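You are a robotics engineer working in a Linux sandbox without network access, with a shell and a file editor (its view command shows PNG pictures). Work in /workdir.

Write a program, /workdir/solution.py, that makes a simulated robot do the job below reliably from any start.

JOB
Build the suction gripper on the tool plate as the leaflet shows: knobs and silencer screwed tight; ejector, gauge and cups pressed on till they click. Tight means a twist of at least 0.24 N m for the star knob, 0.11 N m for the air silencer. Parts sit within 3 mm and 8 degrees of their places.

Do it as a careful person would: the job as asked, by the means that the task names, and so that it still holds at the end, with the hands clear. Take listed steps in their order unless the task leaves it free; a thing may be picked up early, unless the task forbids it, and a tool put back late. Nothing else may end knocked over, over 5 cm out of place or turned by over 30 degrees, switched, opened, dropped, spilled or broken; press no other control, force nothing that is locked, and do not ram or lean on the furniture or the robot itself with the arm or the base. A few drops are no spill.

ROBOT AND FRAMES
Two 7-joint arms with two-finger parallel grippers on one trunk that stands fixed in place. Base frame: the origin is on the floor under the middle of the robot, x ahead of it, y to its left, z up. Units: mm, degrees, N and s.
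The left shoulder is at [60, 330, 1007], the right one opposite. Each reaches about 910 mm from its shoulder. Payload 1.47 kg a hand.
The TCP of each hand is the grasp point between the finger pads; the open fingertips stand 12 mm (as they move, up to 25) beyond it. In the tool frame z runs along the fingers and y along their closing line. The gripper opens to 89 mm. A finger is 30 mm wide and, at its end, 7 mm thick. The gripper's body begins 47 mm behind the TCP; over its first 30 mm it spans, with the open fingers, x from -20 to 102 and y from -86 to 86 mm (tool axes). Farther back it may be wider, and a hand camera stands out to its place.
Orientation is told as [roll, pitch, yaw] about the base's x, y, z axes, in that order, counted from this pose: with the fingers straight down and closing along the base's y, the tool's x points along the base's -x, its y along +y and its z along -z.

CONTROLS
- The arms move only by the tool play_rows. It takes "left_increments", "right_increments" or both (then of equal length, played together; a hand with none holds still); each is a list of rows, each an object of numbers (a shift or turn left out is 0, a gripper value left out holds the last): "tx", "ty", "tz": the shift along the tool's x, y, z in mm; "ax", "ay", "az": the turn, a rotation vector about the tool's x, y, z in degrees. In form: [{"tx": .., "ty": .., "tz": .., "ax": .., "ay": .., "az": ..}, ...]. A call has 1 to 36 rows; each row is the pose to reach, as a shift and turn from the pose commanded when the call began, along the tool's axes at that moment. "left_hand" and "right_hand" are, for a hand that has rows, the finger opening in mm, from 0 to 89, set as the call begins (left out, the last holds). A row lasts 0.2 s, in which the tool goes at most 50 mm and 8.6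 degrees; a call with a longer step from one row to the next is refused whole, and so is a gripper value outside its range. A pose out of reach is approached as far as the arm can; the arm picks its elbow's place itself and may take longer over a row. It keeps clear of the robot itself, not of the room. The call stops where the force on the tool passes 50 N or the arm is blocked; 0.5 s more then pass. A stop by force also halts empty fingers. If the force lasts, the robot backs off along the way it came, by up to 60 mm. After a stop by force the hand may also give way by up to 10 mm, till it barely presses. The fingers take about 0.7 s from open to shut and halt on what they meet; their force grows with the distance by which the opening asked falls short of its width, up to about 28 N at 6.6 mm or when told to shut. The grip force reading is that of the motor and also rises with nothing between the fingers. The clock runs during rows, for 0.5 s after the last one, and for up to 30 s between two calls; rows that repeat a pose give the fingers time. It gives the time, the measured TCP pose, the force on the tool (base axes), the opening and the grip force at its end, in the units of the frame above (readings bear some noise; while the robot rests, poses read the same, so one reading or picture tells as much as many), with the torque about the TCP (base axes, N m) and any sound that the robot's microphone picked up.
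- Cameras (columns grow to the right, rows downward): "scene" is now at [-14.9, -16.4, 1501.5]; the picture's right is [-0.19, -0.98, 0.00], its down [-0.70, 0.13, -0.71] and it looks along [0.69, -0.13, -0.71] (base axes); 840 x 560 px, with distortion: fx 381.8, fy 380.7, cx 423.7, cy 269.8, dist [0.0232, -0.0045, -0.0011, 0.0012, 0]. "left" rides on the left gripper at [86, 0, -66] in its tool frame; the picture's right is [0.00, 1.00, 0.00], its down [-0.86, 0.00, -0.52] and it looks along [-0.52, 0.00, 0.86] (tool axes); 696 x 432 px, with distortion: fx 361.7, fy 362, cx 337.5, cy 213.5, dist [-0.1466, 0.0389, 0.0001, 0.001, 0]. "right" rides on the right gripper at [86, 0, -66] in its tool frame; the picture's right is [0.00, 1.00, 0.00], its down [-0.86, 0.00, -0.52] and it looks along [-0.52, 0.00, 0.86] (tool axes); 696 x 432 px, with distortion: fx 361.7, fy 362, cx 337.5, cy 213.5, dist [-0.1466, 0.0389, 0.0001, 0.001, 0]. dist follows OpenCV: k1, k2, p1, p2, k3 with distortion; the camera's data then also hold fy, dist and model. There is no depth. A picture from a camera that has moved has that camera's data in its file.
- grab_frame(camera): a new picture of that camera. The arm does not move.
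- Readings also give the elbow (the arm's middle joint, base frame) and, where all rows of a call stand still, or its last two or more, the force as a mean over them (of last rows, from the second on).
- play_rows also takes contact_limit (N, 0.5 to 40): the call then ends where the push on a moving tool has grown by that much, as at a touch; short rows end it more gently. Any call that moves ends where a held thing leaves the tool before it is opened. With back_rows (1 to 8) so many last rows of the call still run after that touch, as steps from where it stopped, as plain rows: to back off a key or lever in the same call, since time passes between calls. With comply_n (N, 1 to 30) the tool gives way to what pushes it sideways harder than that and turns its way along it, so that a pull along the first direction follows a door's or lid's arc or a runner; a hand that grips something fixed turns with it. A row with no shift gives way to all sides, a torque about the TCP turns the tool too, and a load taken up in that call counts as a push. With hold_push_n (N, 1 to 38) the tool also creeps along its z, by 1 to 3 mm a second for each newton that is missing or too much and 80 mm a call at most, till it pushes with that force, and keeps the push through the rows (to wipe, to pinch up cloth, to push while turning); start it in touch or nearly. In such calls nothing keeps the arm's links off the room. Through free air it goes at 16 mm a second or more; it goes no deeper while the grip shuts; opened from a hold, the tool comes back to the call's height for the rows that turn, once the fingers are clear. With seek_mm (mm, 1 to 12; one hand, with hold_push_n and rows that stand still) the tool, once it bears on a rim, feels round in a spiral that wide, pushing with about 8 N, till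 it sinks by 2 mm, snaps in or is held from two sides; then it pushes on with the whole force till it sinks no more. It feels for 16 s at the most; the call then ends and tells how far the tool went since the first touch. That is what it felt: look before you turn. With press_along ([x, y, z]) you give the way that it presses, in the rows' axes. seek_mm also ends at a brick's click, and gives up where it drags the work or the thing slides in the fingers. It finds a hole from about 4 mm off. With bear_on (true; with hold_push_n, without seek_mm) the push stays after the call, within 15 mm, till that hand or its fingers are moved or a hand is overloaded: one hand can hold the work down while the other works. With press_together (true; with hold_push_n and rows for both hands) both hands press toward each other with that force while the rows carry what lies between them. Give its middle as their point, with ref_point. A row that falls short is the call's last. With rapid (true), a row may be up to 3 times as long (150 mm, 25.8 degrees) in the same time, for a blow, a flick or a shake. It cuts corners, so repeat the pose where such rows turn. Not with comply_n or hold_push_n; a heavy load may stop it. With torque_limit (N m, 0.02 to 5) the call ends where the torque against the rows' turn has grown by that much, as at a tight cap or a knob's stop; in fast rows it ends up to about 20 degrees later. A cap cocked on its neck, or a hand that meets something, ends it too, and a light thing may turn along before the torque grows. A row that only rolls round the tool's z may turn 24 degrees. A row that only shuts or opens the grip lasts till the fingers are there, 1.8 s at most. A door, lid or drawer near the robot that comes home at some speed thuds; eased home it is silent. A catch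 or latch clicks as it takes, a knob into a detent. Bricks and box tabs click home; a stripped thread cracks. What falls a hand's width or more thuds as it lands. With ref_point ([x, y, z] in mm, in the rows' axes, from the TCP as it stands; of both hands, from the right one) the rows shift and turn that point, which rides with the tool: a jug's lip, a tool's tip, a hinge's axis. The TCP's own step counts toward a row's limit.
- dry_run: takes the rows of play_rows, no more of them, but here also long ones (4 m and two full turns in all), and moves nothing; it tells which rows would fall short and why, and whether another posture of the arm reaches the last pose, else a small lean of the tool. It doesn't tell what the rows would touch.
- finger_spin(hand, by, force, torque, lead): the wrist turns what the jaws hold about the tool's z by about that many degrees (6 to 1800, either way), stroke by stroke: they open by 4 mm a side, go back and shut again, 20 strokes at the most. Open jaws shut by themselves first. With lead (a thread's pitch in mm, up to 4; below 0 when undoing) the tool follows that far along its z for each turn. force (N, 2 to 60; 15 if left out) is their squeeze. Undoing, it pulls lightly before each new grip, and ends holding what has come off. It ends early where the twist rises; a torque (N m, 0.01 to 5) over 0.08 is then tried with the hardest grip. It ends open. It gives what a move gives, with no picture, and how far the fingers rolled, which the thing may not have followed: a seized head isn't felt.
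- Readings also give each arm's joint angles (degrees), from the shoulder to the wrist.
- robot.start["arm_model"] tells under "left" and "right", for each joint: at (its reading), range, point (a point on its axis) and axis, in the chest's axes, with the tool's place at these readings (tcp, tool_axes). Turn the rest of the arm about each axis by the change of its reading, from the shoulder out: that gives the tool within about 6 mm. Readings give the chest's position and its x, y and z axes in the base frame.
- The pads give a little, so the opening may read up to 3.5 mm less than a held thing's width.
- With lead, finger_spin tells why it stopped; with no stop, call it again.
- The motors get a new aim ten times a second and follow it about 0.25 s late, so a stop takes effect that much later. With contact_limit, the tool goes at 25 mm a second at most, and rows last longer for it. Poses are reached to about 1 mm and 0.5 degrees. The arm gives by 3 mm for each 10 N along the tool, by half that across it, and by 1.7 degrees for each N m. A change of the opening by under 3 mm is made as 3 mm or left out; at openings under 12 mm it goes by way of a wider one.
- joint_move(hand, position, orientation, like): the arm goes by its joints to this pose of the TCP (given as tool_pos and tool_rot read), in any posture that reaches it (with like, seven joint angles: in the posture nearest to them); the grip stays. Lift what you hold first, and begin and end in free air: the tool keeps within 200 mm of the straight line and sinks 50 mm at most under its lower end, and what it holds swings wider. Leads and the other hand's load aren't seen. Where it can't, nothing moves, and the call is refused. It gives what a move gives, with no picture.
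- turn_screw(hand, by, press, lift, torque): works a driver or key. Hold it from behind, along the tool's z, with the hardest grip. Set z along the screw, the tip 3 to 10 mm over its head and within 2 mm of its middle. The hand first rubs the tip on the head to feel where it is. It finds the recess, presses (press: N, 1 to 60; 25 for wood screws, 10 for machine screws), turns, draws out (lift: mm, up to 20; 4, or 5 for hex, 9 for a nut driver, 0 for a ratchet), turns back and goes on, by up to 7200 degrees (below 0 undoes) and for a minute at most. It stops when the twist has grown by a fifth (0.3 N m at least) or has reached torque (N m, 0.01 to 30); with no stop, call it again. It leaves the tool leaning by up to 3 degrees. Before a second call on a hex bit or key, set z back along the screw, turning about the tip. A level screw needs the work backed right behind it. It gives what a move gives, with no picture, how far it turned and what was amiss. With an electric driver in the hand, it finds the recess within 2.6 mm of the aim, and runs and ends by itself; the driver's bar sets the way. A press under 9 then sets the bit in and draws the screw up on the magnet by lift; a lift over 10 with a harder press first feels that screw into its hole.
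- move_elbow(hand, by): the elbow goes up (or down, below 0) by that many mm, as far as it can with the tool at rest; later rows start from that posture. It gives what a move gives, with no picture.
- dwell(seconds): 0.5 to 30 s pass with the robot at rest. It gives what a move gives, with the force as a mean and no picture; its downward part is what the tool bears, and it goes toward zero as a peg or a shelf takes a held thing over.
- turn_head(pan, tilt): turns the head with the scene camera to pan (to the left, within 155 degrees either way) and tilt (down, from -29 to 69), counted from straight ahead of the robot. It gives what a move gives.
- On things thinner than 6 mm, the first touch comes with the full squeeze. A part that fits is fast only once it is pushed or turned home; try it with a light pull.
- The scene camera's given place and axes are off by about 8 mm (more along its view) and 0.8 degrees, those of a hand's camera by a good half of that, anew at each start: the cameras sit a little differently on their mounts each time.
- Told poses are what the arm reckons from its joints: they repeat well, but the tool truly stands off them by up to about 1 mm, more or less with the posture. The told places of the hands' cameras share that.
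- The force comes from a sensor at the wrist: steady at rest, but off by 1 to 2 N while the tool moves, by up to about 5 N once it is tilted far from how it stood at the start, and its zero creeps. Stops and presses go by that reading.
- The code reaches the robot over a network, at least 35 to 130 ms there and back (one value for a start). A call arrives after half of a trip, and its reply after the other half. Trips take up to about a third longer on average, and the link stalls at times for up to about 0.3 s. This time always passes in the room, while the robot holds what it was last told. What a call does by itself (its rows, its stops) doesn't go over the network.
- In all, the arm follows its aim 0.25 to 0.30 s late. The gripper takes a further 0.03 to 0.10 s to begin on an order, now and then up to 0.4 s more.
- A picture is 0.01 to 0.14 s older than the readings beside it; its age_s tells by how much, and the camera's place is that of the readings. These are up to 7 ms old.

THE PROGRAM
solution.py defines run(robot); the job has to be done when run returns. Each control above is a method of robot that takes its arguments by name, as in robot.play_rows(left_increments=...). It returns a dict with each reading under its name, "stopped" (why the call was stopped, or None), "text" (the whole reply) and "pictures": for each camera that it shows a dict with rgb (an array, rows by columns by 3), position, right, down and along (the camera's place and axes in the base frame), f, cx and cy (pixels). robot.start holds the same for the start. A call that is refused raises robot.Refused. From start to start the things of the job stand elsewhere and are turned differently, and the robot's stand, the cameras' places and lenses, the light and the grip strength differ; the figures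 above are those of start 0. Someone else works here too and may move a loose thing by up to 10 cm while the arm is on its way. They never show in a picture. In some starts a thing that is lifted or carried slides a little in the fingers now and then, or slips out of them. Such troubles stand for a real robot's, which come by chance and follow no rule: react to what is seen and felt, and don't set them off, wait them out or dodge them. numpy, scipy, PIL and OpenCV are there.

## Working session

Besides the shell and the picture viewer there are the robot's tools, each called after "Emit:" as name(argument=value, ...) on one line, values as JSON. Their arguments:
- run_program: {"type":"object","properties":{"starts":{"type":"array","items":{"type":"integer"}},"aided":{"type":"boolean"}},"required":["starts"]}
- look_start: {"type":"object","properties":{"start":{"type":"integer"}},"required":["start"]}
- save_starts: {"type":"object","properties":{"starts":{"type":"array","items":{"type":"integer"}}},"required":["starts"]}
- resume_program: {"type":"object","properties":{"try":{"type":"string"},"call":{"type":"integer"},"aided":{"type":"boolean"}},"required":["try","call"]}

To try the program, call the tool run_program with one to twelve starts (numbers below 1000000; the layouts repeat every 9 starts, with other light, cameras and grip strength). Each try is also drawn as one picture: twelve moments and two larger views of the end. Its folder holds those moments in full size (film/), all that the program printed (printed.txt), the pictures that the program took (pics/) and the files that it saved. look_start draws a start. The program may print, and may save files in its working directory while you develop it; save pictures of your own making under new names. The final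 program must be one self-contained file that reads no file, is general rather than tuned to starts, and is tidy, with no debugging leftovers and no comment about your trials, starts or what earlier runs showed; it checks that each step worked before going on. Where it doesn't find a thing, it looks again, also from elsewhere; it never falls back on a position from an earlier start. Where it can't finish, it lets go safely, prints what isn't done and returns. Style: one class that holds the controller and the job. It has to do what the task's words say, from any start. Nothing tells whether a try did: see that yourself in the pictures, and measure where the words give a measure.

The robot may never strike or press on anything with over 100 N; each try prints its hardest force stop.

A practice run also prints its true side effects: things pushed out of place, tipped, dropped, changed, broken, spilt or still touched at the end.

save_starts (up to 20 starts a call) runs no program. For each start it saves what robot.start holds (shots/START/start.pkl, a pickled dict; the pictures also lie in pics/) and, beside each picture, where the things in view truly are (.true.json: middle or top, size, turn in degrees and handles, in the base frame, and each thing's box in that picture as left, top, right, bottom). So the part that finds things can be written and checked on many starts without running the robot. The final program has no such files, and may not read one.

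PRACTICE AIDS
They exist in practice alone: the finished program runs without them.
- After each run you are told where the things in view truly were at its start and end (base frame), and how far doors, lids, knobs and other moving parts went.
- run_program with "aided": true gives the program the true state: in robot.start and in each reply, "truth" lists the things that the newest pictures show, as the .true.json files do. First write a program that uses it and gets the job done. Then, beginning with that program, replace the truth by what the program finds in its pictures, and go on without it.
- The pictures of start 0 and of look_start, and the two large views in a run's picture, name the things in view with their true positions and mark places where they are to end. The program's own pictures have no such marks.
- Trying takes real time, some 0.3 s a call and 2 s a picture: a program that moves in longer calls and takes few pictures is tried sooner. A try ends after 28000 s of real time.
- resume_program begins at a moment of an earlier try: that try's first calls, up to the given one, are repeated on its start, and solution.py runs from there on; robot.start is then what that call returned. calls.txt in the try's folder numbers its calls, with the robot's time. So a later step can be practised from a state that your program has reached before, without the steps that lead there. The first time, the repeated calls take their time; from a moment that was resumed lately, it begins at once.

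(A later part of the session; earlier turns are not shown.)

Emit:
run_program(starts=[1,2,3,4], aided=true)

```text
start 1: the program ran to its end; ended at 1705 s after 1037 calls; force stops 0; side effects: none; picture: runs/022_start1/film.png
truly, at the start (base frame, mm): cup arm middle [674.0, 128.0, 778.0], turned -29.0 degrees; guide bush middle [638.0, -148.0, 748.0], turned 60.0 degrees; coil spring middle [638.0, -204.0, 753.0], turned 57.0 degrees; guide bush middle [525.0, -154.0, 748.0], turned 55.0 degrees; coil spring middle [629.0, -289.0, 753.0], turned 124.0 degrees; cup arm middle [791.0, 247.0, 778.0], turned -3.0 degrees; guide bush middle [555.0, -216.0, 748.0], turned 66.0 degrees; coil spring middle [582.0, -286.0, 753.0], turned 59.0 degrees; guide bush middle [673.0, -405.0, 748.0], turned 111.0 degrees; coil spring middle [649.0, -334.0, 753.0], turned 53.0 degrees; star knob middle [578.0, 243.0, 751.0], turned 89.0 degrees; suction cup middle [717.0, -162.0, 760.0], turned 63.0 degrees; suction cup middle [735.0, -250.0, 760.0], turned 101.0 degrees; star knob middle [568.0, 319.0, 751.0], turned 109.0 degrees; suction cup middle [800.0, -220.0, 760.0], turned 90.0 degrees; suction cup middle [734.0, -355.0, 760.0], turned 100.0 degrees
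truly, at the end (base frame, mm): cup arm middle [780.0, -20.0, 823.0], turned -90.0 degrees; guide bush middle [641.0, -117.0, 814.0], turned 0.0 degrees; coil spring middle [780.0, 78.0, 835.0], turned 67.0 degrees; guide bush middle [780.0, -116.0, 814.0], turned 55.0 degrees; coil spring middle [779.0, -116.0, 835.0], turned 144.0 degrees; cup arm middle [640.0, -20.0, 823.0], turned -90.0 degrees; guide bush middle [780.0, 78.0, 814.0], turned 86.0 degrees; coil spring middle [640.0, -116.0, 835.0], turned 79.0 degrees; guide bush middle [639.0, 77.0, 814.0], turned 151.0 degrees; coil spring middle [639.0, 78.0, 835.0], turned 82.0 degrees; star knob middle [780.0, -20.0, 812.0], turned 84.0 degrees; suction cup middle [639.0, 77.0, 868.0], turned 43.0 degrees; suction cup middle [780.0, -117.0, 868.0], turned 111.0 degrees; star knob middle [640.0, -20.0, 812.0], turned 75.0 degrees; suction cup middle [780.0, 77.0, 868.0], turned 109.0 degrees; suction cup middle [630.0, -356.0, 761.0], turned 92.0 degrees
782  1369    measure #89 [ 0.1 -0.3  0. ] -0.2  hd 30
 787  1375      touch [ 0.2 -0.5  8.6] F [-0.6  0.   0.6] gap 37.2
 794  1384    ! ['heard: snap']
 800  1392    press 5/8.5 7/8.5 10/8.5 13/8.5 17/8.5 19/8.4 12/-2.8 rise -2.8
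 802  1394 == cp 16 real 1085
 802  1394 STEP 16 cup [ 70. -97.  63.]
 802  1394   pick cup (733.2 -355.0 740.4 y0 t0) hd 0 tilt 40 room 24.6 
 814  1411    load #92 [ 0.3 -0.4  0. ] sup 0.99/90 gap 37.2  true [ 1.1  0.9 20.6] tilt 1
 816  1414    ! ['stopped in row 5 (right hand): the held thing left the tool; the commanded pose is now the measured one']
Trouble: a move was stopped in row 5 (right hand): the held thing left the tool
 818  1416 == cp 16 real 1104
 818  1416 STEP 16 cup [ 70. -97.  63.]
 818  1416   pick cup (734.4 -250.2 739.9 y0 t0) hd 10 tilt 40 room 16.5 
 831  1431    load #95 [ 0.4 -0.4  0. ] sup 0.99/92 gap 37.7  true [ 0.   0.5 20.6] tilt 0
 834  1436    load #96 [0. 0. 0.] sup 0.30/115 gap 43.9  true [ 0.2  0.7 21.7] tilt 0
 834  1436    measure #96 [-0.8  0.   0. ] -0.2  hd 20
 839  1442      free [ 0.2 -0.5  0. ] F [-1.  -0.4  2.7] gap 43.9
 844  1449    ! ['heard: snap']
 852  1459    press 7/-0.2 11/-0.2 14/-0.3 18/-0.4 20/-1.5 rise -1.6
 854  1461 == cp 17 real 1158
 854  1461 STEP 17 cup [-70.  97.  63.]
 854  1461   pick cup (716.3 -163.1 740.2 y0 t0) hd 60 tilt 45 room 10.9 
 867  1477    load #99 [ 0.4 -0.1  0. ] sup 1.00/91 gap 37.7  true [-0.4  1.  20.7] tilt 0
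 870  1484    load #100 [0. 0. 0.] sup 0.31/114 gap 43.9  true [-0.5  0.6 21.5] tilt 0
 870  1484    measure #100 [-0.1  0.1  0. ] 0.1  hd 40
 875  1490      free [ 0.3 -0.6 -0.4] F [-1.8 -0.7  4.3] gap 43.9
 879  1495    ! ['heard: snap']
 887  1505    press 8/-0.5 13/-0.5 16/-0.6 20/-1.5 rise -1.6
 889  1508 == cp 18 real 1218
 889  1508 STEP 18 cup [-70. -97.  63.]
Trouble: no cup was found that could be picked up
 926  1558 == cp 18 real 1265
 926  1558 STEP 18 cup [-70. -97.  63.]
Trouble: no cup was found that could be picked up
 963  1607 == cp 18 real 1302
 963  1607 STEP 18 cup [-70. -97.  63.]
Trouble: no cup was found that could be picked up
1000  1656 == cp 18 real 1338
1000  1656 STEP 18 cup [-70. -97.  63.]
Trouble: no cup was found that could be picked up
Traceback (most recent call last):
  File "solution.py", line 1198, in run
    j.prepare(); j.build(); j.log('DONE real %.0f'%(time.time()-j.t0))
                 ~~~~~~~^^
  File "solution.py", line 1113, in build
    raise Trouble("gave up")
<run_path>.Trouble: gave up

start 2: the program ran to its end; ended at 1476 s after 861 calls; force stops 0; side effects: none; picture: runs/022_start2/film.png
truly, at the start (base frame, mm): cup arm middle [671.0, 156.0, 778.0], turned 14.0 degrees; guide bush middle [527.0, -222.0, 748.0], turned 58.0 degrees; coil spring middle [693.0, -228.0, 753.0], turned 82.0 degrees; guide bush middle [694.0, -169.0, 748.0], turned 74.0 degrees; coil spring middle [623.0, -261.0, 753.0], turned 111.0 degrees; cup arm middle [666.0, 237.0, 778.0], turned 2.0 degrees; guide bush middle [571.0, -281.0, 748.0], turned 111.0 degrees; coil spring middle [522.0, -304.0, 753.0], turned 69.0 degrees; guide bush middle [578.0, -388.0, 748.0], turned 58.0 degrees; coil spring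 middle [753.0, -376.0, 753.0], turned 102.0 degrees; star knob middle [626.0, 320.0, 751.0], turned 74.0 degrees; suction cup middle [591.0, -127.0, 760.0], turned 127.0 degrees; suction cup middle [730.0, -290.0, 760.0], turned 100.0 degrees; star knob middle [542.0, 355.0, 751.0], turned 79.0 degrees; suction cup middle [780.0, -210.0, 760.0], turned 112.0 degrees; suction cup middle [824.0, -325.0, 760.0], turned 72.0 degrees
truly, at the end (base frame, mm): cup arm middle [640.0, -20.0, 823.0], turned -90.0 degrees; guide bush middle [780.0, 78.0, 814.0], turned 77.0 degrees; coil spring middle [780.0, 78.0, 835.0], turned 93.0 degrees; guide bush middle [641.0, -117.0, 814.0], turned 34.0 degrees; coil spring middle [640.0, 77.0, 835.0], turned 131.0 degrees; cup arm middle [780.0, -19.0, 823.0], turned -90.0 degrees; guide bush middle [641.0, 77.0, 814.0], turned 141.0 degrees; coil spring middle [781.0, -116.0, 835.0], turned 89.0 degrees; guide bush middle [781.0, -116.0, 814.0], turned 89.0 degrees; coil spring middle [641.0, -117.0, 835.0], turned 125.0 degrees; star knob middle [640.0, -20.0, 812.0], turned 50.0 degrees; suction cup middle [640.0, 77.0, 868.0], turned 158.0 degrees; suction cup middle [781.0, -116.0, 868.0], turned 120.0 degrees; star knob middle [780.0, -20.0, 812.0], turned 56.0 degrees; suction cup middle [640.0, -117.0, 868.0], turned 73.0 degrees; suction cup middle [779.0, 78.0, 868.0], turned 102.0 degrees
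.7 -376.5 739.9 y0 t0) hd 0 tilt 40 room 14.6 
 714  1275    load #84 [ 0.1 -0.5  0. ] sup 0.64/33 gap 16.3  true [-0.5  1.  13.1] tilt 0
 717  1281    load #85 [-0.2 -0.3 -0. ] sup 0.74/34 gap 16.3  true [ 0.4  0.7 13.4] tilt 0
 717  1281    measure #85 [-0.1 -0.3  0. ] 0.2  hd 20
 722  1289      free [ 0.4 -0.6 -0.3] F [-2.  -0.3  4.8] gap 16.3
 724  1292 == cp 15 real 996
 724  1292 STEP 15 cup [70. 97. 63.]
 724  1292   pick cup (823.6 -325.5 739.4 y0 t0) hd 0 tilt 40 room 22.1 
 737  1308    load #88 [ 0.1 -0.3  0. ] sup 1.00/91 gap 37.6  true [ 0.9  0.8 20.9] tilt 0
 740  1314    load #89 [-0. -0.  0.] sup 1.00/91 gap 37.6  true [ 0.1  0.4 20.8] tilt 0
 740  1314    measure #89 [ 0.3 -0.2  0. ] 0.1  hd 30
 745  1321      touch [0.  0.7 9.4] F [-1.7 -0.4  0.9] gap 37.6
 749  1326    ! ['heard: snap']
 753  1333    press 5/9.4 8/9.3 11/9.2 4/-0.9 rise -1.0
 755  1335 == cp 16 real 1052
 755  1335 STEP 16 cup [ 70. -97.  63.]
 755  1335   pick cup (729.5 -291.0 739.8 y0 t0) hd 0 tilt 40 room 23.7 
 768  1352    load #92 [ 0.1 -0.1  0. ] sup 0.99/91 gap 37.2  true [ 0.8  0.9 20.9] tilt 0
 771  1357    load #93 [-0.  0.  0.] sup 0.99/91 gap 37.2  true [ 0.1  0.6 21.4] tilt 0
 771  1357    measure #93 [-0.1 -0.   0. ] 0.2  hd 20
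 776  1364      touch [0.5 0.2 9.4] F [-1.1  0.1  1.3] gap 37.2
 784  1374    ! ['heard: snap']
 792  1384    press 5/9.3 0/0.9 4/0.1 6/0.0 10/-0.0 14/-0.1 18/-0.3 20/-1.3 rise -1.2
 794  1386 == cp 17 real 1120
 794  1386 STEP 17 cup [-70.  97.  63.]
 794  1386   pick cup (590.8 -127.3 739.4 y0 t0) hd 10 tilt 40 room 12.1 
 807  1403    load #96 [0.1 0.  0. ] sup 1.00/90 gap 37.6  true [ 0.6  0.6 20.8] tilt 0
 810  1409    load #97 [0. 0. 0.] sup 0.26/117 gap 44.5  true [ 0.2  0.4 21.5] tilt 0
 810  1409    measure #97 [0.5 0.1 0. ] 0.2  hd 40
 815  1415      free [0.2 0.2 0.1] F [-1.3  0.6  5.4] gap 44.5
 819  1420    ! ['heard: snap']
 826  1428    press 8/0.1 13/-0.0 17/-0.1 20/-1.0 rise -1.0
 828  1431 == cp 18 real 1173
 828  1431 STEP 18 cup [-70. -97.  63.]
 828  1431   pick cup (780.4 -209.9 739.8 y0 t0) hd 60 tilt 40 room 11.1 
 840  1446    load #100 [0. 0. 0.] sup 0.82/90 gap 37.6  true [ 0.  -0.  20.8] tilt 0
 843  1452    load #101 [0. 0. 0.] sup 0.30/115 gap 44.1  true [-0.6  0.4 21. ] tilt 0
 843  1452    measure #101 [ 0.  -0.2  0. ] 0.1  hd 20
 848  1458      free [0.1 0.4 0.5] F [-2.2  1.4  5.7] gap 44.1
 851  1462    ! ['heard: snap']
 858  1470    press 10/0.4 16/0.2 19/-0.8 rise -0.8
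 861  1476 DONE real 1232

start 3: the program ran to its end; ended at 299 s after 196 calls; force stops 0; side effects: none; picture: runs/022_start3/film.png
truly, at the start (base frame, mm): cup arm middle [702.0, 125.0, 778.0], turned 12.0 degrees; guide bush middle [535.0, -188.0, 748.0], turned 98.0 degrees; coil spring middle [676.0, -184.0, 753.0], turned 75.0 degrees; guide bush middle [588.0, -189.0, 748.0], turned 64.0 degrees; coil spring middle [532.0, -236.0, 753.0], turned 113.0 degrees; cup arm middle [736.0, 249.0, 778.0], turned 9.0 degrees; guide bush middle [513.0, -282.0, 748.0], turned 71.0 degrees; coil spring middle [564.0, -301.0, 753.0], turned 117.0 degrees; guide bush middle [678.0, -453.0, 748.0], turned 68.0 degrees; coil spring middle [519.0, -382.0, 753.0], turned 54.0 degrees; star knob middle [544.0, 235.0, 751.0], turned 56.0 degrees; suction cup middle [735.0, -236.0, 760.0], turned 92.0 degrees; suction cup middle [704.0, -334.0, 760.0], turned 87.0 degrees; star knob middle [564.0, 421.0, 751.0], turned 114.0 degrees; suction cup middle [738.0, -155.0, 760.0], turned 64.0 degrees; suction cup middle [787.0, -345.0, 760.0], turned 97.0 degrees
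truly, at the end (base frame, mm): cup arm middle [669.0, 118.0, 755.0], turned 23.0 degrees; guide bush middle [535.0, -188.0, 748.0], turned 98.0 degrees; coil spring middle [676.0, -184.0, 753.0], turned 75.0 degrees; guide bush middle [588.0, -189.0, 748.0], turned 64.0 degrees; coil spring middle [532.0, -236.0, 753.0], turned 113.0 degrees; cup arm middle [780.0, -20.0, 823.0], turned -90.0 degrees; guide bush middle [513.0, -282.0, 748.0], turned 71.0 degrees; coil spring middle [564.0, -301.0, 753.0], turned 117.0 degrees; guide bush middle [678.0, -453.0, 748.0], turned 68.0 degrees; coil spring middle [519.0, -382.0, 753.0], turned 54.0 degrees; star knob middle [544.0, 235.0, 751.0], turned 56.0 degrees; suction cup middle [735.0, -236.0, 760.0], turned 92.0 degrees; suction cup middle [704.0, -334.0, 760.0], turned 87.0 degrees; star knob middle [564.0, 421.0, 751.0], turned 114.0 degrees; suction cup middle [738.0, -155.0, 760.0], turned 64.0 degrees; suction cup middle [787.0, -345.0, 760.0], turned 97.0 degrees
117   175    load #26 [-0.3  0.4  0. ] sup 1.00/151 gap 30.0  true [ 0.1 -0.7 36.9] tilt 0
 120   182    load #27 [-0.1 -0.   0. ] sup 0.98/152 gap 30.0  true [-0.4 -0.4 37.4] tilt 0
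 120   182    measure #27 [ 0.2 -0.6  0. ] 0.1  hd -90
 125   190      free [ 0.3 -0.1  0.6] F [-3.8  2.5  3.2] gap 30.0
 129   197    measure #28 [-0.2  0.1  0. ] 0.0  hd -25
 133   204    measure #29 [ 0.2 -0.1  0. ] -0.1  hd 25
 142   220      touch [array([777.5,  78.6, 855.2]), array([ 776.2, -119.2,  853.7])] [[-0.6, 0.3, -0.9], [-0.8, -0.8, 0.0]]
 144   223      touch [array([776.7,  78.6, 853.5]), array([ 776.9, -119.3,  852.5])] [[0.9, 0.7, -2.1], [-0.2, -0.7, -1.9]]
 146   226      touch [array([778.7,  78.3, 855.4]), array([ 775.4, -119.3,  854. ])] [[-0.1, 0.4, -0.4], [0.2, -0.6, 0.5]]
 148   229      touch [array([775.2,  78.8, 855.8]), array([ 778.7, -119. ,  854.4])] [[0.9, -0.1, -0.1], [-0.8, -0.4, 0.4]]
 150   232      touch [array([779.7,  78.7, 856.1]), array([ 774. , -119.2,  854.2])] [[-0.6, 0.5, -0.3], [0.2, -0.6, 0.1]]
 152   235      touch [array([772.9,  77.8, 856.8]), array([ 779.8, -119.8,  854.6])] [[-0.7, 0.2, 0.6], [-0.2, -0.2, 0.1]]
 154   238      touch [array([782.1,  77.9, 856.9]), array([ 772.5, -119.9,  854.4])] [[0.2, -0.2, -0.1], [0.0, -0.5, 0.4]]
Trouble: the arm did not find its way in
 158   244 == cp 1 real 208
 158   244 STEP 1 arm [70.  0.  0.]
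 158   244   pick arm (701.9 125.4 740.4 y12 t0) hd 12 tilt 25 room 15.8 
 172   263    load #32 [-0.2  0.5  0. ] sup 1.00/150 gap 30.0  true [ 0.1 -1.  36.9] tilt 0
 174   268    ! ['stopped in row 11 (left hand): the held thing left the tool; the commanded pose is now the measured one']
Trouble: a move was stopped in row 11 (left hand): the held thing left the tool
 176   270 == cp 1 real 228
 176   270 STEP 1 arm [70.  0.  0.]
 180   275   notice #34 +arm[691  93]
 182   278   pick arm (691.0 93.1 740.5 y9 t0) hd 9 tilt 25 room 0.4 
 192   292    load #38 [-0.2  0.3  0. ] sup 0.95/152 gap 30.0  true [-0.4 -0.9 37.1] tilt 0
 194   296    ! ['stopped in row 10 (left hand): the held thing left the tool; the commanded pose is now the measured one']
Trouble: a move was stopped in row 10 (left hand): the held thing left the tool
Traceback (most recent call last):
  File "solution.py", line 1198, in run
    j.prepare(); j.build(); j.log('DONE real %.0f'%(time.time()-j.t0))
                 ~~~~~~~^^
  File "solution.py", line 1113, in build
    raise Trouble("gave up")
<run_path>.Trouble: gave up

start 4: the program ran to its end; ended at 1458 s after 859 calls; force stops 0; side effects: none; picture: runs/022_start4/film.png
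truly, at the start (base frame, mm): cup arm middle [732.0, 144.0, 778.0], turned -4.0 degrees; guide bush middle [625.0, -95.0, 748.0], turned 120.0 degrees; coil spring middle [621.0, -211.0, 753.0], turned 121.0 degrees; guide bush middle [593.0, -146.0, 748.0], turned 100.0 degrees; coil spring middle [555.0, -143.0, 753.0], turned 67.0 degrees; cup arm middle [828.0, 246.0, 778.0], turned 5.0 degrees; guide bush middle [512.0, -328.0, 748.0], turned 95.0 degrees; coil spring middle [648.0, -318.0, 753.0], turned 74.0 degrees; guide bush middle [597.0, -285.0, 748.0], turned 106.0 degrees; coil spring middle [599.0, -352.0, 753.0], turned 65.0 degrees; star knob middle [594.0, 269.0, 751.0], turned 121.0 degrees; suction cup middle [698.0, -154.0, 760.0], turned 94.0 degrees; suction cup middle [697.0, -255.0, 760.0], turned 80.0 degrees; star knob middle [521.0, 332.0, 751.0], turned 87.0 degrees; suction cup middle [786.0, -200.0, 760.0], turned 91.0 degrees; suction cup middle [740.0, -358.0, 760.0], turned 77.0 degrees
truly, at the end (base frame, mm): cup arm middle [640.0, -20.0, 823.0], turned -90.0 degrees; guide bush middle [625.0, -95.0, 748.0], turned 120.0 degrees; coil spring middle [621.0, -211.0, 753.0], turned 121.0 degrees; guide bush middle [641.0, 77.0, 814.0], turned 130.0 degrees; coil spring middle [555.0, -143.0, 753.0], turned 67.0 degrees; cup arm middle [780.0, -20.0, 823.0], turned -90.0 degrees; guide bush middle [780.0, 77.0, 814.0], turned 124.0 degrees; coil spring middle [648.0, -318.0, 753.0], turned 74.0 degrees; guide bush middle [780.0, -117.0, 814.0], turned 125.0 degrees; coil spring middle [599.0, -352.0, 753.0], turned 65.0 degrees; star knob middle [780.0, -20.0, 812.0], turned 104.0 degrees; suction cup middle [698.0, -154.0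, 760.0], turned 94.0 degrees; suction cup middle [697.0, -255.0, 760.0], turned 80.0 degrees; star knob middle [640.0, -20.0, 812.0], turned 71.0 degrees; suction cup middle [786.0, -200.0, 760.0], turned 91.0 degrees; suction cup middle [740.0, -358.0, 760.0], turned 77.0 degrees
 1.9 -0.5  8.9] tilt 0
 621  1124    load #64 [-0.1 -0.1  0. ] sup 0.81/68 gap 18.8  true [0.8 0.8 9.5] tilt 0
 621  1124    measure #64 [ 0.8 -0.6  0. ] -0.1  hd 30
 626  1132      free [-0.2 -0.4 -0.8] F [-0.6 -0.7  2.7] gap 18.8
 628  1135 == cp 8 real 800
 628  1135 STEP 8 bush [ 70. -97.  21.]
 628  1135   pick bush (596.1 -284.6 739.2 y0 t0) hd 0 tilt 40 room 16.4 
 641  1152    load #67 [-0.2 -0.1  0. ] sup 0.83/66 gap 18.3  true [ 1.4 -0.2  8.8] tilt 0
 644  1157    load #68 [0.  0.1 0. ] sup 0.83/66 gap 18.3  true [ 0.9 -0.1  8.8] tilt 0
 644  1157    measure #68 [-0.3 -0.7  0. ] -0.1  hd 20
 649  1163      touch [ 0.1  0.3 51.5] F [ 0.1 -0.7 -0.8] gap 18.3
 651  1169      touch [-0.2 -0.1 -0.3] F [ 0.3  0.5 -0.1] gap 18.3
 653  1171 == cp 9 real 832
 653  1171 STEP 9 bush [-70.  97.  21.]
 653  1171   pick bush (591.6 -146.1 739.0 y0 t0) hd 0 tilt 40 room 7.7 
 666  1186    load #71 [-0.4 -0.1  0. ] sup 0.96/68 gap 18.8  true [1.4 0.4 8.8] tilt 0
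 669  1191    load #72 [ 0.3  0.2 -0. ] sup 0.88/68 gap 18.8  true [1.2 0.6 9. ] tilt 0
 669  1191    measure #72 [ 0.7 -0.2  0. ] -0.1  hd 30
 674  1200      free [ 0.2 -0.4 -0.3] F [-0.9 -1.2  2.8] gap 18.8
 676  1202 == cp 10 real 859
 676  1202 STEP 10 bush [-70. -97.  21.]
 676  1202   pick bush (624.3 -94.9 739.2 y0 t0) hd 10 tilt 45 room -4.4 slant
 686  1214      touch [array([592.6, -89.2, 793.8])] [[-0.3, -0.8, 0.3]]
 687  1216   PICK FAILED None 28.4
 687  1216   pick bush (625.3 -95.6 739.2 y0 t0) hd -10 tilt 45 room -4.6 slant
 698  1228      touch [array([592.7, -88.9, 793.8])] [[-0.8, -0.7, 0.8]]
 699  1230   PICK FAILED None 27.6
 699  1230   pick bush (625.0 -95.5 739.2 y0 t0) hd -10 tilt 45 room -4.6 slant
 710  1242      touch [array([592.4, -90.4, 793.7])] [[-1.1, -1.6, 1.0]]
 711  1244   PICK FAILED None 28.0
Trouble: no bush was found that could be picked up
 748  1298 == cp 10 real 946
 748  1298 STEP 10 bush [-70. -97.  21.]
Trouble: no bush was found that could be picked up
 785  1350 == cp 10 real 998
 785  1350 STEP 10 bush [-70. -97.  21.]
Trouble: no bush was found that could be picked up
 822  1404 == cp 10 real 1055
 822  1404 STEP 10 bush [-70. -97.  21.]
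Trouble: no bush was found that could be picked up
Traceback (most recent call last):
  File "solution.py", line 1198, in run
    j.prepare(); j.build(); j.log('DONE real %.0f'%(time.time()-j.t0))
                 ~~~~~~~^^
  File "solution.py", line 1113, in build
    raise Trouble("gave up")
<run_path>.Trouble: gave up
```

```bash
cd /workdir; ls -la --time-style=full-iso runs/022_start*/printed.txt; for s in 1 2 3 4; do echo "=== $s"; grep -E "!|Trouble|FAILED|notice.* -|touch|screw" runs/022_start$s/printed.txt | grep -v snap | sed -E 's/screw ([0-9]+) .*((( [-0-9.]+){9}))$/screw \1 \2/' | cut -c1-150 | head -48; done; sed -n '1,30p' runs/022_start3/printed.txt | cut -c1-170 | tail -22
```

```text
-rw-r--r-- 1 agent agent 13984 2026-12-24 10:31:18.435932388 +0000 runs/022_start1/printed.txt
-rw-r--r-- 1 agent agent 12444 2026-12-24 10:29:03.099926680 +0000 runs/022_start2/printed.txt
-rw-r--r-- 1 agent agent  4621 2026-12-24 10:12:42.307885312 +0000 runs/022_start3/printed.txt
-rw-r--r-- 1 agent agent 10584 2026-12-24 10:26:51.647921136 +0000 runs/022_start4/printed.txt
=== 1
  13    23   notice #5 +cup[ 735 -355] +cup[ 735 -249] +cup[ 800 -220] +spring[ 630 -289] +spring[ 639 -204] +spring[ 649 -334] +bush[ 673 -405]
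  15    26   notice #6 +cup[ 717 -162] +spring[ 582 -286] +bush[ 555 -216] +bush[ 637 -147]
  17    28   notice #7 +bush[ 524 -154]
  51    80      touch [ 0.4 -0.5  2.5] F [-0.7  0.6  0.9] gap 28.1
  89   130      touch [-0.1 -0.3  6.6] F [-0.5  0.8 -1.5] gap 30.0
  91   133      touch [-0.2  0.3  6.5] F [-0.8 -0.1  0.1] gap 30.0
  93   135      touch [-0.2  0.3  6.5] F [-0.5  0.4 -1.2] gap 30.0
  95   138      touch [-0.2  0.3  6.5] F [-0.1  0.  -0.7] gap 30.0
  97   140      touch [-0.1 -0.4  6.8] F [-0.4  0.6 -0.9] gap 30.0
  99   143      touch [-0.  -0.2  6.8] F [-0.7  1.  -0.7] gap 30.0
 101   145      touch [ 0.1 -0.3  6.8] F [-0.7  0.7 -1. ] gap 30.0
Trouble: the arm did not slide home
 103   151      touch [ 33.6 148.4 -38.4] F [-0.8  0.4 -2.4] gap 30.0
 143   212      touch [array([778.6,  78.4, 846.3]), array([ 777. , -118.5,  847.8])] [[-1.4, 0.0, -0.5], [-0.7, 0.0, 0.2]]
 148   220   notice #30 -arm[810 246]
 167   247      touch [ 0.6 -0.  11.5] F [-0.8  0.7 -2.2] gap 30.0
 169   250      touch [-0.4  0.1  9.4] F [ 0.   0.6 -2.9] gap 30.0
 171   252      touch [-0.2 -0.1  3.4] F [-0.3  0.2 -2.8] gap 30.0
 173   255      touch [-0.3 -0.3  0.3] F [-0.8  0.2 -2.2] gap 30.0
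 196   289      touch [0.1 0.5 8.7] F [-0.6 -0.3 -0.3] gap 34.1
 290   521    screw 35  0.04 -0.00 0.01 0.48 0.46 0.30 0.45 0.29 0.40
 314   555      touch [0.5 1.1 9.4] F [-0.2  0.4 -0.5] gap 34.3
 316   558      touch [0.6 0.8 8.8] F [-1.8  1.7  0.4] gap 34.1
 318   560      touch [0.8 0.6 8.8] F [-0.8  0.4 -0.4] gap 34.1
 320   563      touch [0.6 0.7 9.1] F [-0.5  0.4  0. ] gap 34.1
 322   566      touch [-0.   0.2  9.5] F [-0.5  0.6  0.4] gap 34.1
 324   568      touch [ 1.   1.3 11.4] F [ 0.7  1.5 -0.6] gap 34.8
 326   571      touch [ 1.  -2.1 13. ] F [-0.8  0.1  0.3] gap 34.8
 328   574      touch [ 2.8  0.9 11.8] F [-1.4  1.2 -0.8] gap 34.3
 330   577      touch [ 2.7  0.9 11.6] F [-0.8  0.2  0.1] gap 34.3
 332   579      touch [ 2.3  1.3 11.7] F [-1.2 -0.6  0.7] gap 34.3
 334   582      touch [ 2.2  1.2 11.9] F [-0.1 -0.4 -0.3] gap 34.3
 336   585      touch [ 1.5  1.1 12. ] F [ 2.4 -1.  -0.8] gap 34.3
 338   587      touch [ 0.4  0.6 13.3] F [ 0.8 -0.1 -0.3] gap 34.1
 340   590      touch [ 0.5  0.6 13.4] F [2.  0.9 0. ] gap 34.1
 342   592      touch [ 0.6  0.6 13.1] F [-0.1  2.   0.3] gap 34.1
 344   595      touch [ 0.6  0.6 13. ] F [-1.4  3.9  1.4] gap 34.1
 346   598      touch [ 1.4  0.5 11.4] F [-1.4  3.1 -0.2] gap 34.1
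 348   600      touch [ 1.8  0.6 11.3] F [-3.5  3.1  1.2] gap 34.1
Trouble: the knob did not find its way in
 350   608      touch [-69.4 340.1 -57. ] F [-1.1  0.1  0.5] gap 34.1
 372   636      touch [-0.2  0.2  8. ] F [-0.7 -0.1  0. ] gap 34.1
 467   874    screw 36  0.01 0.01 0.24 0.34 0.27 0.39 0.57 0.44 0.65
 489   904      touch [0.6 0.3 5.1] F [-0.8  0.  -0.2] gap 24.7
 536  1015    screw 18  -0.02 0.01 -0.01 0.02 0.02 0.42 0.51 0.45 0.40
 559  1047      touch [ 0.9  0.7 11.5] F [-1.1  0.  -0.5] gap 35.3
 561  1050      touch [ 1.6  0.2 12.9] F [-0.9  0.3 -0.4] gap 35.3
 563  1054      touch [1.2 1.1 3.8] F [-0.7  0.   0.1] gap 35.3
=== 2
  13    23   notice #5 +cup[ 730 -291] +cup[ 780 -210] +cup[ 824 -326] +spring[ 624 -262] +spring[ 693 -229]
  15    26   notice #6 +spring[ 523 -305] +spring[ 753 -376] +bush[ 527 -223] +bush[ 571 -281] +bush[ 578 -390] +bush[ 694 -169]
  17    28   notice #7 +cup[ 591 -128]
  87   127      touch [-0.6 -0.1 10.4] F [ 0.3  0.7 -3.4] gap 30.0
  89   131      touch [-0.8 -0.1  0.6] F [ 0.6  0.1 -1.8] gap 30.0
 130   198      touch [-0.5  0.1  3.8] F [-0.7  0.5 -1.5] gap 30.0
 132   200      touch [-0.4  0.1  3.7] F [ 0.6  0.  -1.3] gap 30.0
 134   202      touch [-0.4  0.2  3.7] F [-0.3  0.6 -1.5] gap 30.0
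 136   205      touch [-0.4  0.2  3.7] F [-0.2  0.6 -1.4] gap 30.0
 138   207      touch [-0.4  0.2  3.7] F [ 0.   0.2 -1.4] gap 30.0
 140   209      touch [-0.4  0.1  3.7] F [-0.4  0.2 -1.8] gap 30.0
 142   212      touch [-0.5 -0.2  3.7] F [-0.4  0.4 -2.4] gap 30.0
Trouble: the arm did not slide home
 144   220      touch [ 30.1 176.  -41.3] F [-0.4  0.8 -2.5] gap 30.0
 165   249      touch [-0.3 -0.2 10.8] F [-1.3  0.5 -2.8] gap 30.0
 167   252      touch [-0.5 -0.2 11.5] F [-2.2  1.1 -2.3] gap 30.0
 169   255      touch [-0.6 -0.1  1. ] F [-0.9  1.  -3. ] gap 30.0
 190   288      touch [-0.1  0.2  7.3] F [0.1 0.3 0.6] gap 34.6
 284   522    screw 35  -0.06 -0.09 -0.05 0.27 0.29 0.31 0.14 0.33 0.62
 305   551      touch [0.  0.1 7.8] F [-0.1  0.2  1.1] gap 34.6
 396   776    screw 34  -0.08 -0.07 -0.08 0.33 0.33 0.20 0.12 0.45 0.35
 420   810      touch [0.5 0.1 5.3] F [0.  1.3 0. ] gap 24.3
 467   922    screw 18  -0.08 -0.07 -0.02 -0.05 -0.08 0.43 0.46 0.37 0.38
 588  1099      touch [-0.  -0.3 52.3] F [-1.8 -0.4  0.5] gap 18.2
 590  1102      touch [ 1.  -0.7 53.5] F [-1.4 -0.6  0.7] gap 18.2
 592  1105      touch [-0.5  0.1 52.4] F [-2.4 -0.9  0.4] gap 18.2
 685  1240      touch [0.7 0.4 3.7] F [-1.  -0.4  1.3] gap 16.3
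 687  1242      touch [0.3 0.1 3.7] F [-1.1 -0.1  1.1] gap 16.3
 689  1244      touch [0.4 0.2 3.7] F [-1.  -0.3  1.1] gap 16.3
 691  1246      touch [0.4 0.1 3.7] F [-1.   0.   1.1] gap 16.3
 693  1249      touch [0.5 0.1 3.7] F [-1.   0.   0.9] gap 16.3
 695  1251      touch [0.4 0.1 3.7] F [-0.8 -0.3  1. ] gap 16.3
 697  1254      touch [0.5 0.1 3.7] F [-1.2 -0.3  1.2] gap 16.3
Trouble: the spring did not slide home
 699  1260      touch [ 112.  -258.3  -78.4] F [-1.1 -0.6  0.6] gap 16.3
 745  1321      touch [0.  0.7 9.4] F [-1.7 -0.4  0.9] gap 37.6
 776  1364      touch [0.5 0.2 9.4] F [-1.1  0.1  1.3] gap 37.2
=== 3
  13    23   notice #5 +cup[ 703 -335] +cup[ 734 -236] +cup[ 785 -345]
  15    26   notice #6 +bush[ 587 -188] +bush[ 676 -455] +cup[ 737 -156]
  17    28   notice #7 +bush[ 511 -282] +bush[ 533 -188] +spring[ 518 -382] +spring[ 531 -237] +spring[ 675 -185]
  88   132      touch [ 0.   0.  11.2] F [-0.6  0.1 -2. ] gap 30.0
  90   135      touch [-0.4 -0.4 11.4] F [-0.8  0.4 -1.7] gap 30.0
  92   138      touch [-0.2 -0.2 11.3] F [-0.9  0.3 -1.5] gap 30.0
  94   141      touch [-0.2 -0.2 11.9] F [-0.3  0.2 -1.6] gap 30.0
  96   144      touch [-0.1 -0.4 11.5] F [-0.5  0.  -1.5] gap 30.0
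  98   147      touch [ 0.7 -0.4 12.3] F [-0.6  0.1 -1.8] gap 30.0
 100   150      touch [-0.8 -0.5 12.4] F [-0.6  0.1 -1.9] gap 30.0
Trouble: the arm did not find its way in
 102   158      touch [ 95.6 268.4 -44.3] F [ 0.8  0.4 -2.3] gap 30.0
 142   220      touch [array([777.5,  78.6, 855.2]), array([ 776.2, -119.2,  853.7])] [[-0.6, 0.3, -0.9], [-0.8, -0.8, 0.0]]
 144   223      touch [array([776.7,  78.6, 853.5]), array([ 776.9, -119.3,  852.5])] [[0.9, 0.7, -2.1], [-0.2, -0.7, -1.9]]
 146   226      touch [array([778.7,  78.3, 855.4]), array([ 775.4, -119.3,  854. ])] [[-0.1, 0.4, -0.4], [0.2, -0.6, 0.5]]
 148   229      touch [array([775.2,  78.8, 855.8]), array([ 778.7, -119. ,  854.4])] [[0.9, -0.1, -0.1], [-0.8, -0.4, 0.4]]
 150   232      touch [array([779.7,  78.7, 856.1]), array([ 774. , -119.2,  854.2])] [[-0.6, 0.5, -0.3], [0.2, -0.6, 0.1]]
 152   235      touch [array([772.9,  77.8, 856.8]), array([ 779.8, -119.8,  854.6])] [[-0.7, 0.2, 0.6], [-0.2, -0.2, 0.1]]
 154   238      touch [array([782.1,  77.9, 856.9]), array([ 772.5, -119.9,  854.4])] [[0.2, -0.2, -0.1], [0.0, -0.5, 0.4]]
Trouble: the arm did not find its way in
 174   268    ! ['stopped in row 11 (left hand): the held thing left the tool; the commanded pose is now the measured one']
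Trouble: a move was stopped in row 11 (left hand): the held thing left the tool
 194   296    ! ['stopped in row 10 (left hand): the held thing left the tool; the commanded pose is now the measured one']
Trouble: a move was stopped in row 10 (left hand): the held thing left the tool
    raise Trouble("gave up")
<run_path>.Trouble: gave up
=== 4
  13    22   notice #5 +cup[ 697 -255] +cup[ 740 -358] +cup[ 785 -200] +spring[ 620 -211] +spring[ 648 -318]
  15    25   notice #6 +cup[ 697 -154] +bush[ 511 -329] +bush[ 597 -285] +bush[624 -95] +spring[ 599 -352]
  17    27   notice #7 +bush[ 592 -145] +spring[ 554 -143]
  30    45   notice #13 +silencer[749 311] +arm[732 145] +arm[829 247] +gauge[750 371] +ejector[679 308] -bush[624 -94]
  55    80      touch [ 0.3 -0.5  5.5] F [-0.4  0.9 -0.8] gap 28.0
  57    82      touch [ 1.3 -1.   6. ] F [-1.5  1.3 -0.7] gap 28.0
  59    85      touch [0.7 0.5 5.7] F [-1.2  1.  -1. ] gap 28.0
  61    88      touch [ 0.2 -0.1  2.3] F [ 0.5  0.4 -0.4] gap 28.0
  98   137      touch [-0.4 -0.2 10.3] F [-0.1  1.2 -3.6] gap 30.0
 100   140      touch [-0.4 -0.2 11.6] F [-0.4  1.1 -2.9] gap 30.0
 102   142      touch [-0.5 -0.3 11.2] F [-0.5  0.6 -3. ] gap 30.0
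 104   145      touch [-0.6 -0.7 12.2] F [ 0.   0.9 -2.6] gap 30.0
 106   148      touch [ 0.   0.2 11.6] F [-0.1  0.2 -3.6] gap 30.0
 108   150      touch [ 0.1  0.8 12.7] F [ 0.1  0.2 -2. ] gap 30.0
 110   153      touch [ 0.5  0.6 12.2] F [ 0.2  0.9 -2.8] gap 30.0
Trouble: the arm did not find its way in
 112   160      touch [186.1 266.6 -43.9] F [-0.3  0.1 -2.2] gap 30.0
 135   190      touch [ 0.  -0.2 11.2] F [ 0.2  1.1 -2.6] gap 30.0
 137   193      touch [ 0.1 -0.4 11.5] F [ 0.2  1.3 -2.7] gap 30.0
 139   196      touch [ 0.  -0.7 11.6] F [ 0.2  1.4 -2.6] gap 30.0
 141   198      touch [ 0.4 -0.7 12.2] F [ 0.4  0.9 -2.6] gap 30.0
 143   201      touch [ 0.2 -0.6 12.3] F [ 0.4  0.8 -2.5] gap 30.0
 145   204      touch [ 0.1 -0.7 12.4] F [ 0.3  0.9 -3. ] gap 30.0
 147   206      touch [ 0.2 -0.8 12.1] F [ 0.4  0.9 -2.9] gap 30.0
Trouble: the arm did not find its way in
 149   214      touch [187.1 265.8 -43.9] F [ 0.4  0.4 -1.9] gap 30.0
 170   242      touch [-0.3  0.2 10. ] F [ 0.3  1.3 -3.6] gap 30.0
 172   244      touch [-0.2  0.2  0.1] F [ 0.7  0.7 -3.1] gap 30.0
 210   304      touch [-0.1  0.1 10.1] F [ 0.6  0.6 -3.7] gap 30.0
 212   307      touch [ 0.1  0.3 11.4] F [ 0.7  0.5 -2.6] gap 30.0
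 214   310      touch [-0.1 -0.  11.1] F [ 0.6  0.8 -2.7] gap 30.0
 216   312      touch [-0.   0.1 11.8] F [ 0.3  0.8 -2.6] gap 30.0
 218   315      touch [ 0.3  0.3 10.5] F [ 0.4  0.6 -3.1] gap 30.0
 220   318      touch [-0.   0.2 12.3] F [ 0.3  0.3 -1.9] gap 30.0
 222   321      touch [ 0.2  0.6 12. ] F [ 1.1  0.3 -2.8] gap 30.0
Trouble: the arm did not find its way in
 224   329      touch [ 91.  165.1 -44.1] F [ 0.4  0.1 -1.5] gap 30.0
 265   386      touch [ 0.1 -0.3  8.1] F [0.2 0.1 0.1] gap 34.9
 361   638    screw 37  0.09 0.33 0.61 0.48 0.48 0.14 0.23 0.29 0.54
 378   660   PICK FAILED None 43.5
 380   662   notice #48 +knob[547 271] -knob[521 333]
 380   662   PICK FAILED None 88.8
 401   688      touch [-0.5  0.2  7.9] F [ 0.5 -0.3 -0.1] gap 34.4
 498   915    screw 38  0.33 0.40 0.42 0.18 0.27 0.33 0.70 0.52 0.45
 520   944      touch [0.4 0.4 5.5] F [0.4 0.  0. ] gap 24.8
 567  1052    screw 18  0.06 0.07 0.06 0.05 0.06 0.35 0.41 0.45 0.48
 607  1105   notice #61 +bush[624 -94]
 649  1163      touch [ 0.1  0.3 51.5] F [ 0.1 -0.7 -0.8] gap 18.3
  34    54 == cp 0 real 49
  34    54 STEP 0 ejector [0. 0. 0.]
  34    54   pick ejector (703.5 392.7 740.5 y-74 t0) hd -74 tilt 40 room 26.0 
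  47    72    load #18 [0.1 0.1 0. ] sup 0.90/171 gap 27.9 
  50    78    load #19 [ 0.2 -0.2  0. ] sup 0.95/170 gap 27.9 
  50    78    measure #19 [-0.4 -0.2  0. ] 0.0  hd -91
  55    84      free [ 0.4 -0.   1.9] F [-1.1  0.2  5.5] gap 27.9
  60    91    ! ['heard: snap']
  68   101    press 9/1.8 14/1.8 17/1.7 21/1.2 24/0.4 rise 0.4
  70   103 == cp 1 real 90
  70   103 STEP 1 arm [70.  0.  0.]
  70   103   pick arm (735.7 248.3 740.4 y9 t0) hd 9 tilt 25 room 29.2 
  80   118    load #22 [0.1 0.4 0. ] sup 1.00/150 gap 30.0  true [ 0.2 -0.1 36.9] tilt 0
  83   125    load #23 [-0.1 -0.1  0. ] sup 0.99/151 gap 30.0  true [-0.5  0.  36. ] tilt 0
  83   125    measure #23 [ 0.4 -0.7  0. ] 0.2  hd -90
  88   132      touch [ 0.   0.  11.2] F [-0.6  0.1 -2. ] gap 30.0
  90   135      touch [-0.4 -0.4 11.4] F [-0.8  0.4 -1.7] gap 30.0
  92   138      touch [-0.2 -0.2 11.3] F [-0.9  0.3 -1.5] gap 30.0
  94   141      touch [-0.2 -0.2 11.9] F [-0.3  0.2 -1.6] gap 30.0
  96   144      touch [-0.1 -0.4 11.5] F [-0.5  0.  -1.5] gap 30.0
  98   147      touch [ 0.7 -0.4 12.3] F [-0.6  0.1 -1.8] gap 30.0
 100   150      touch [-0.8 -0.5 12.4] F [-0.6  0.1 -1.9] gap 30.0
```

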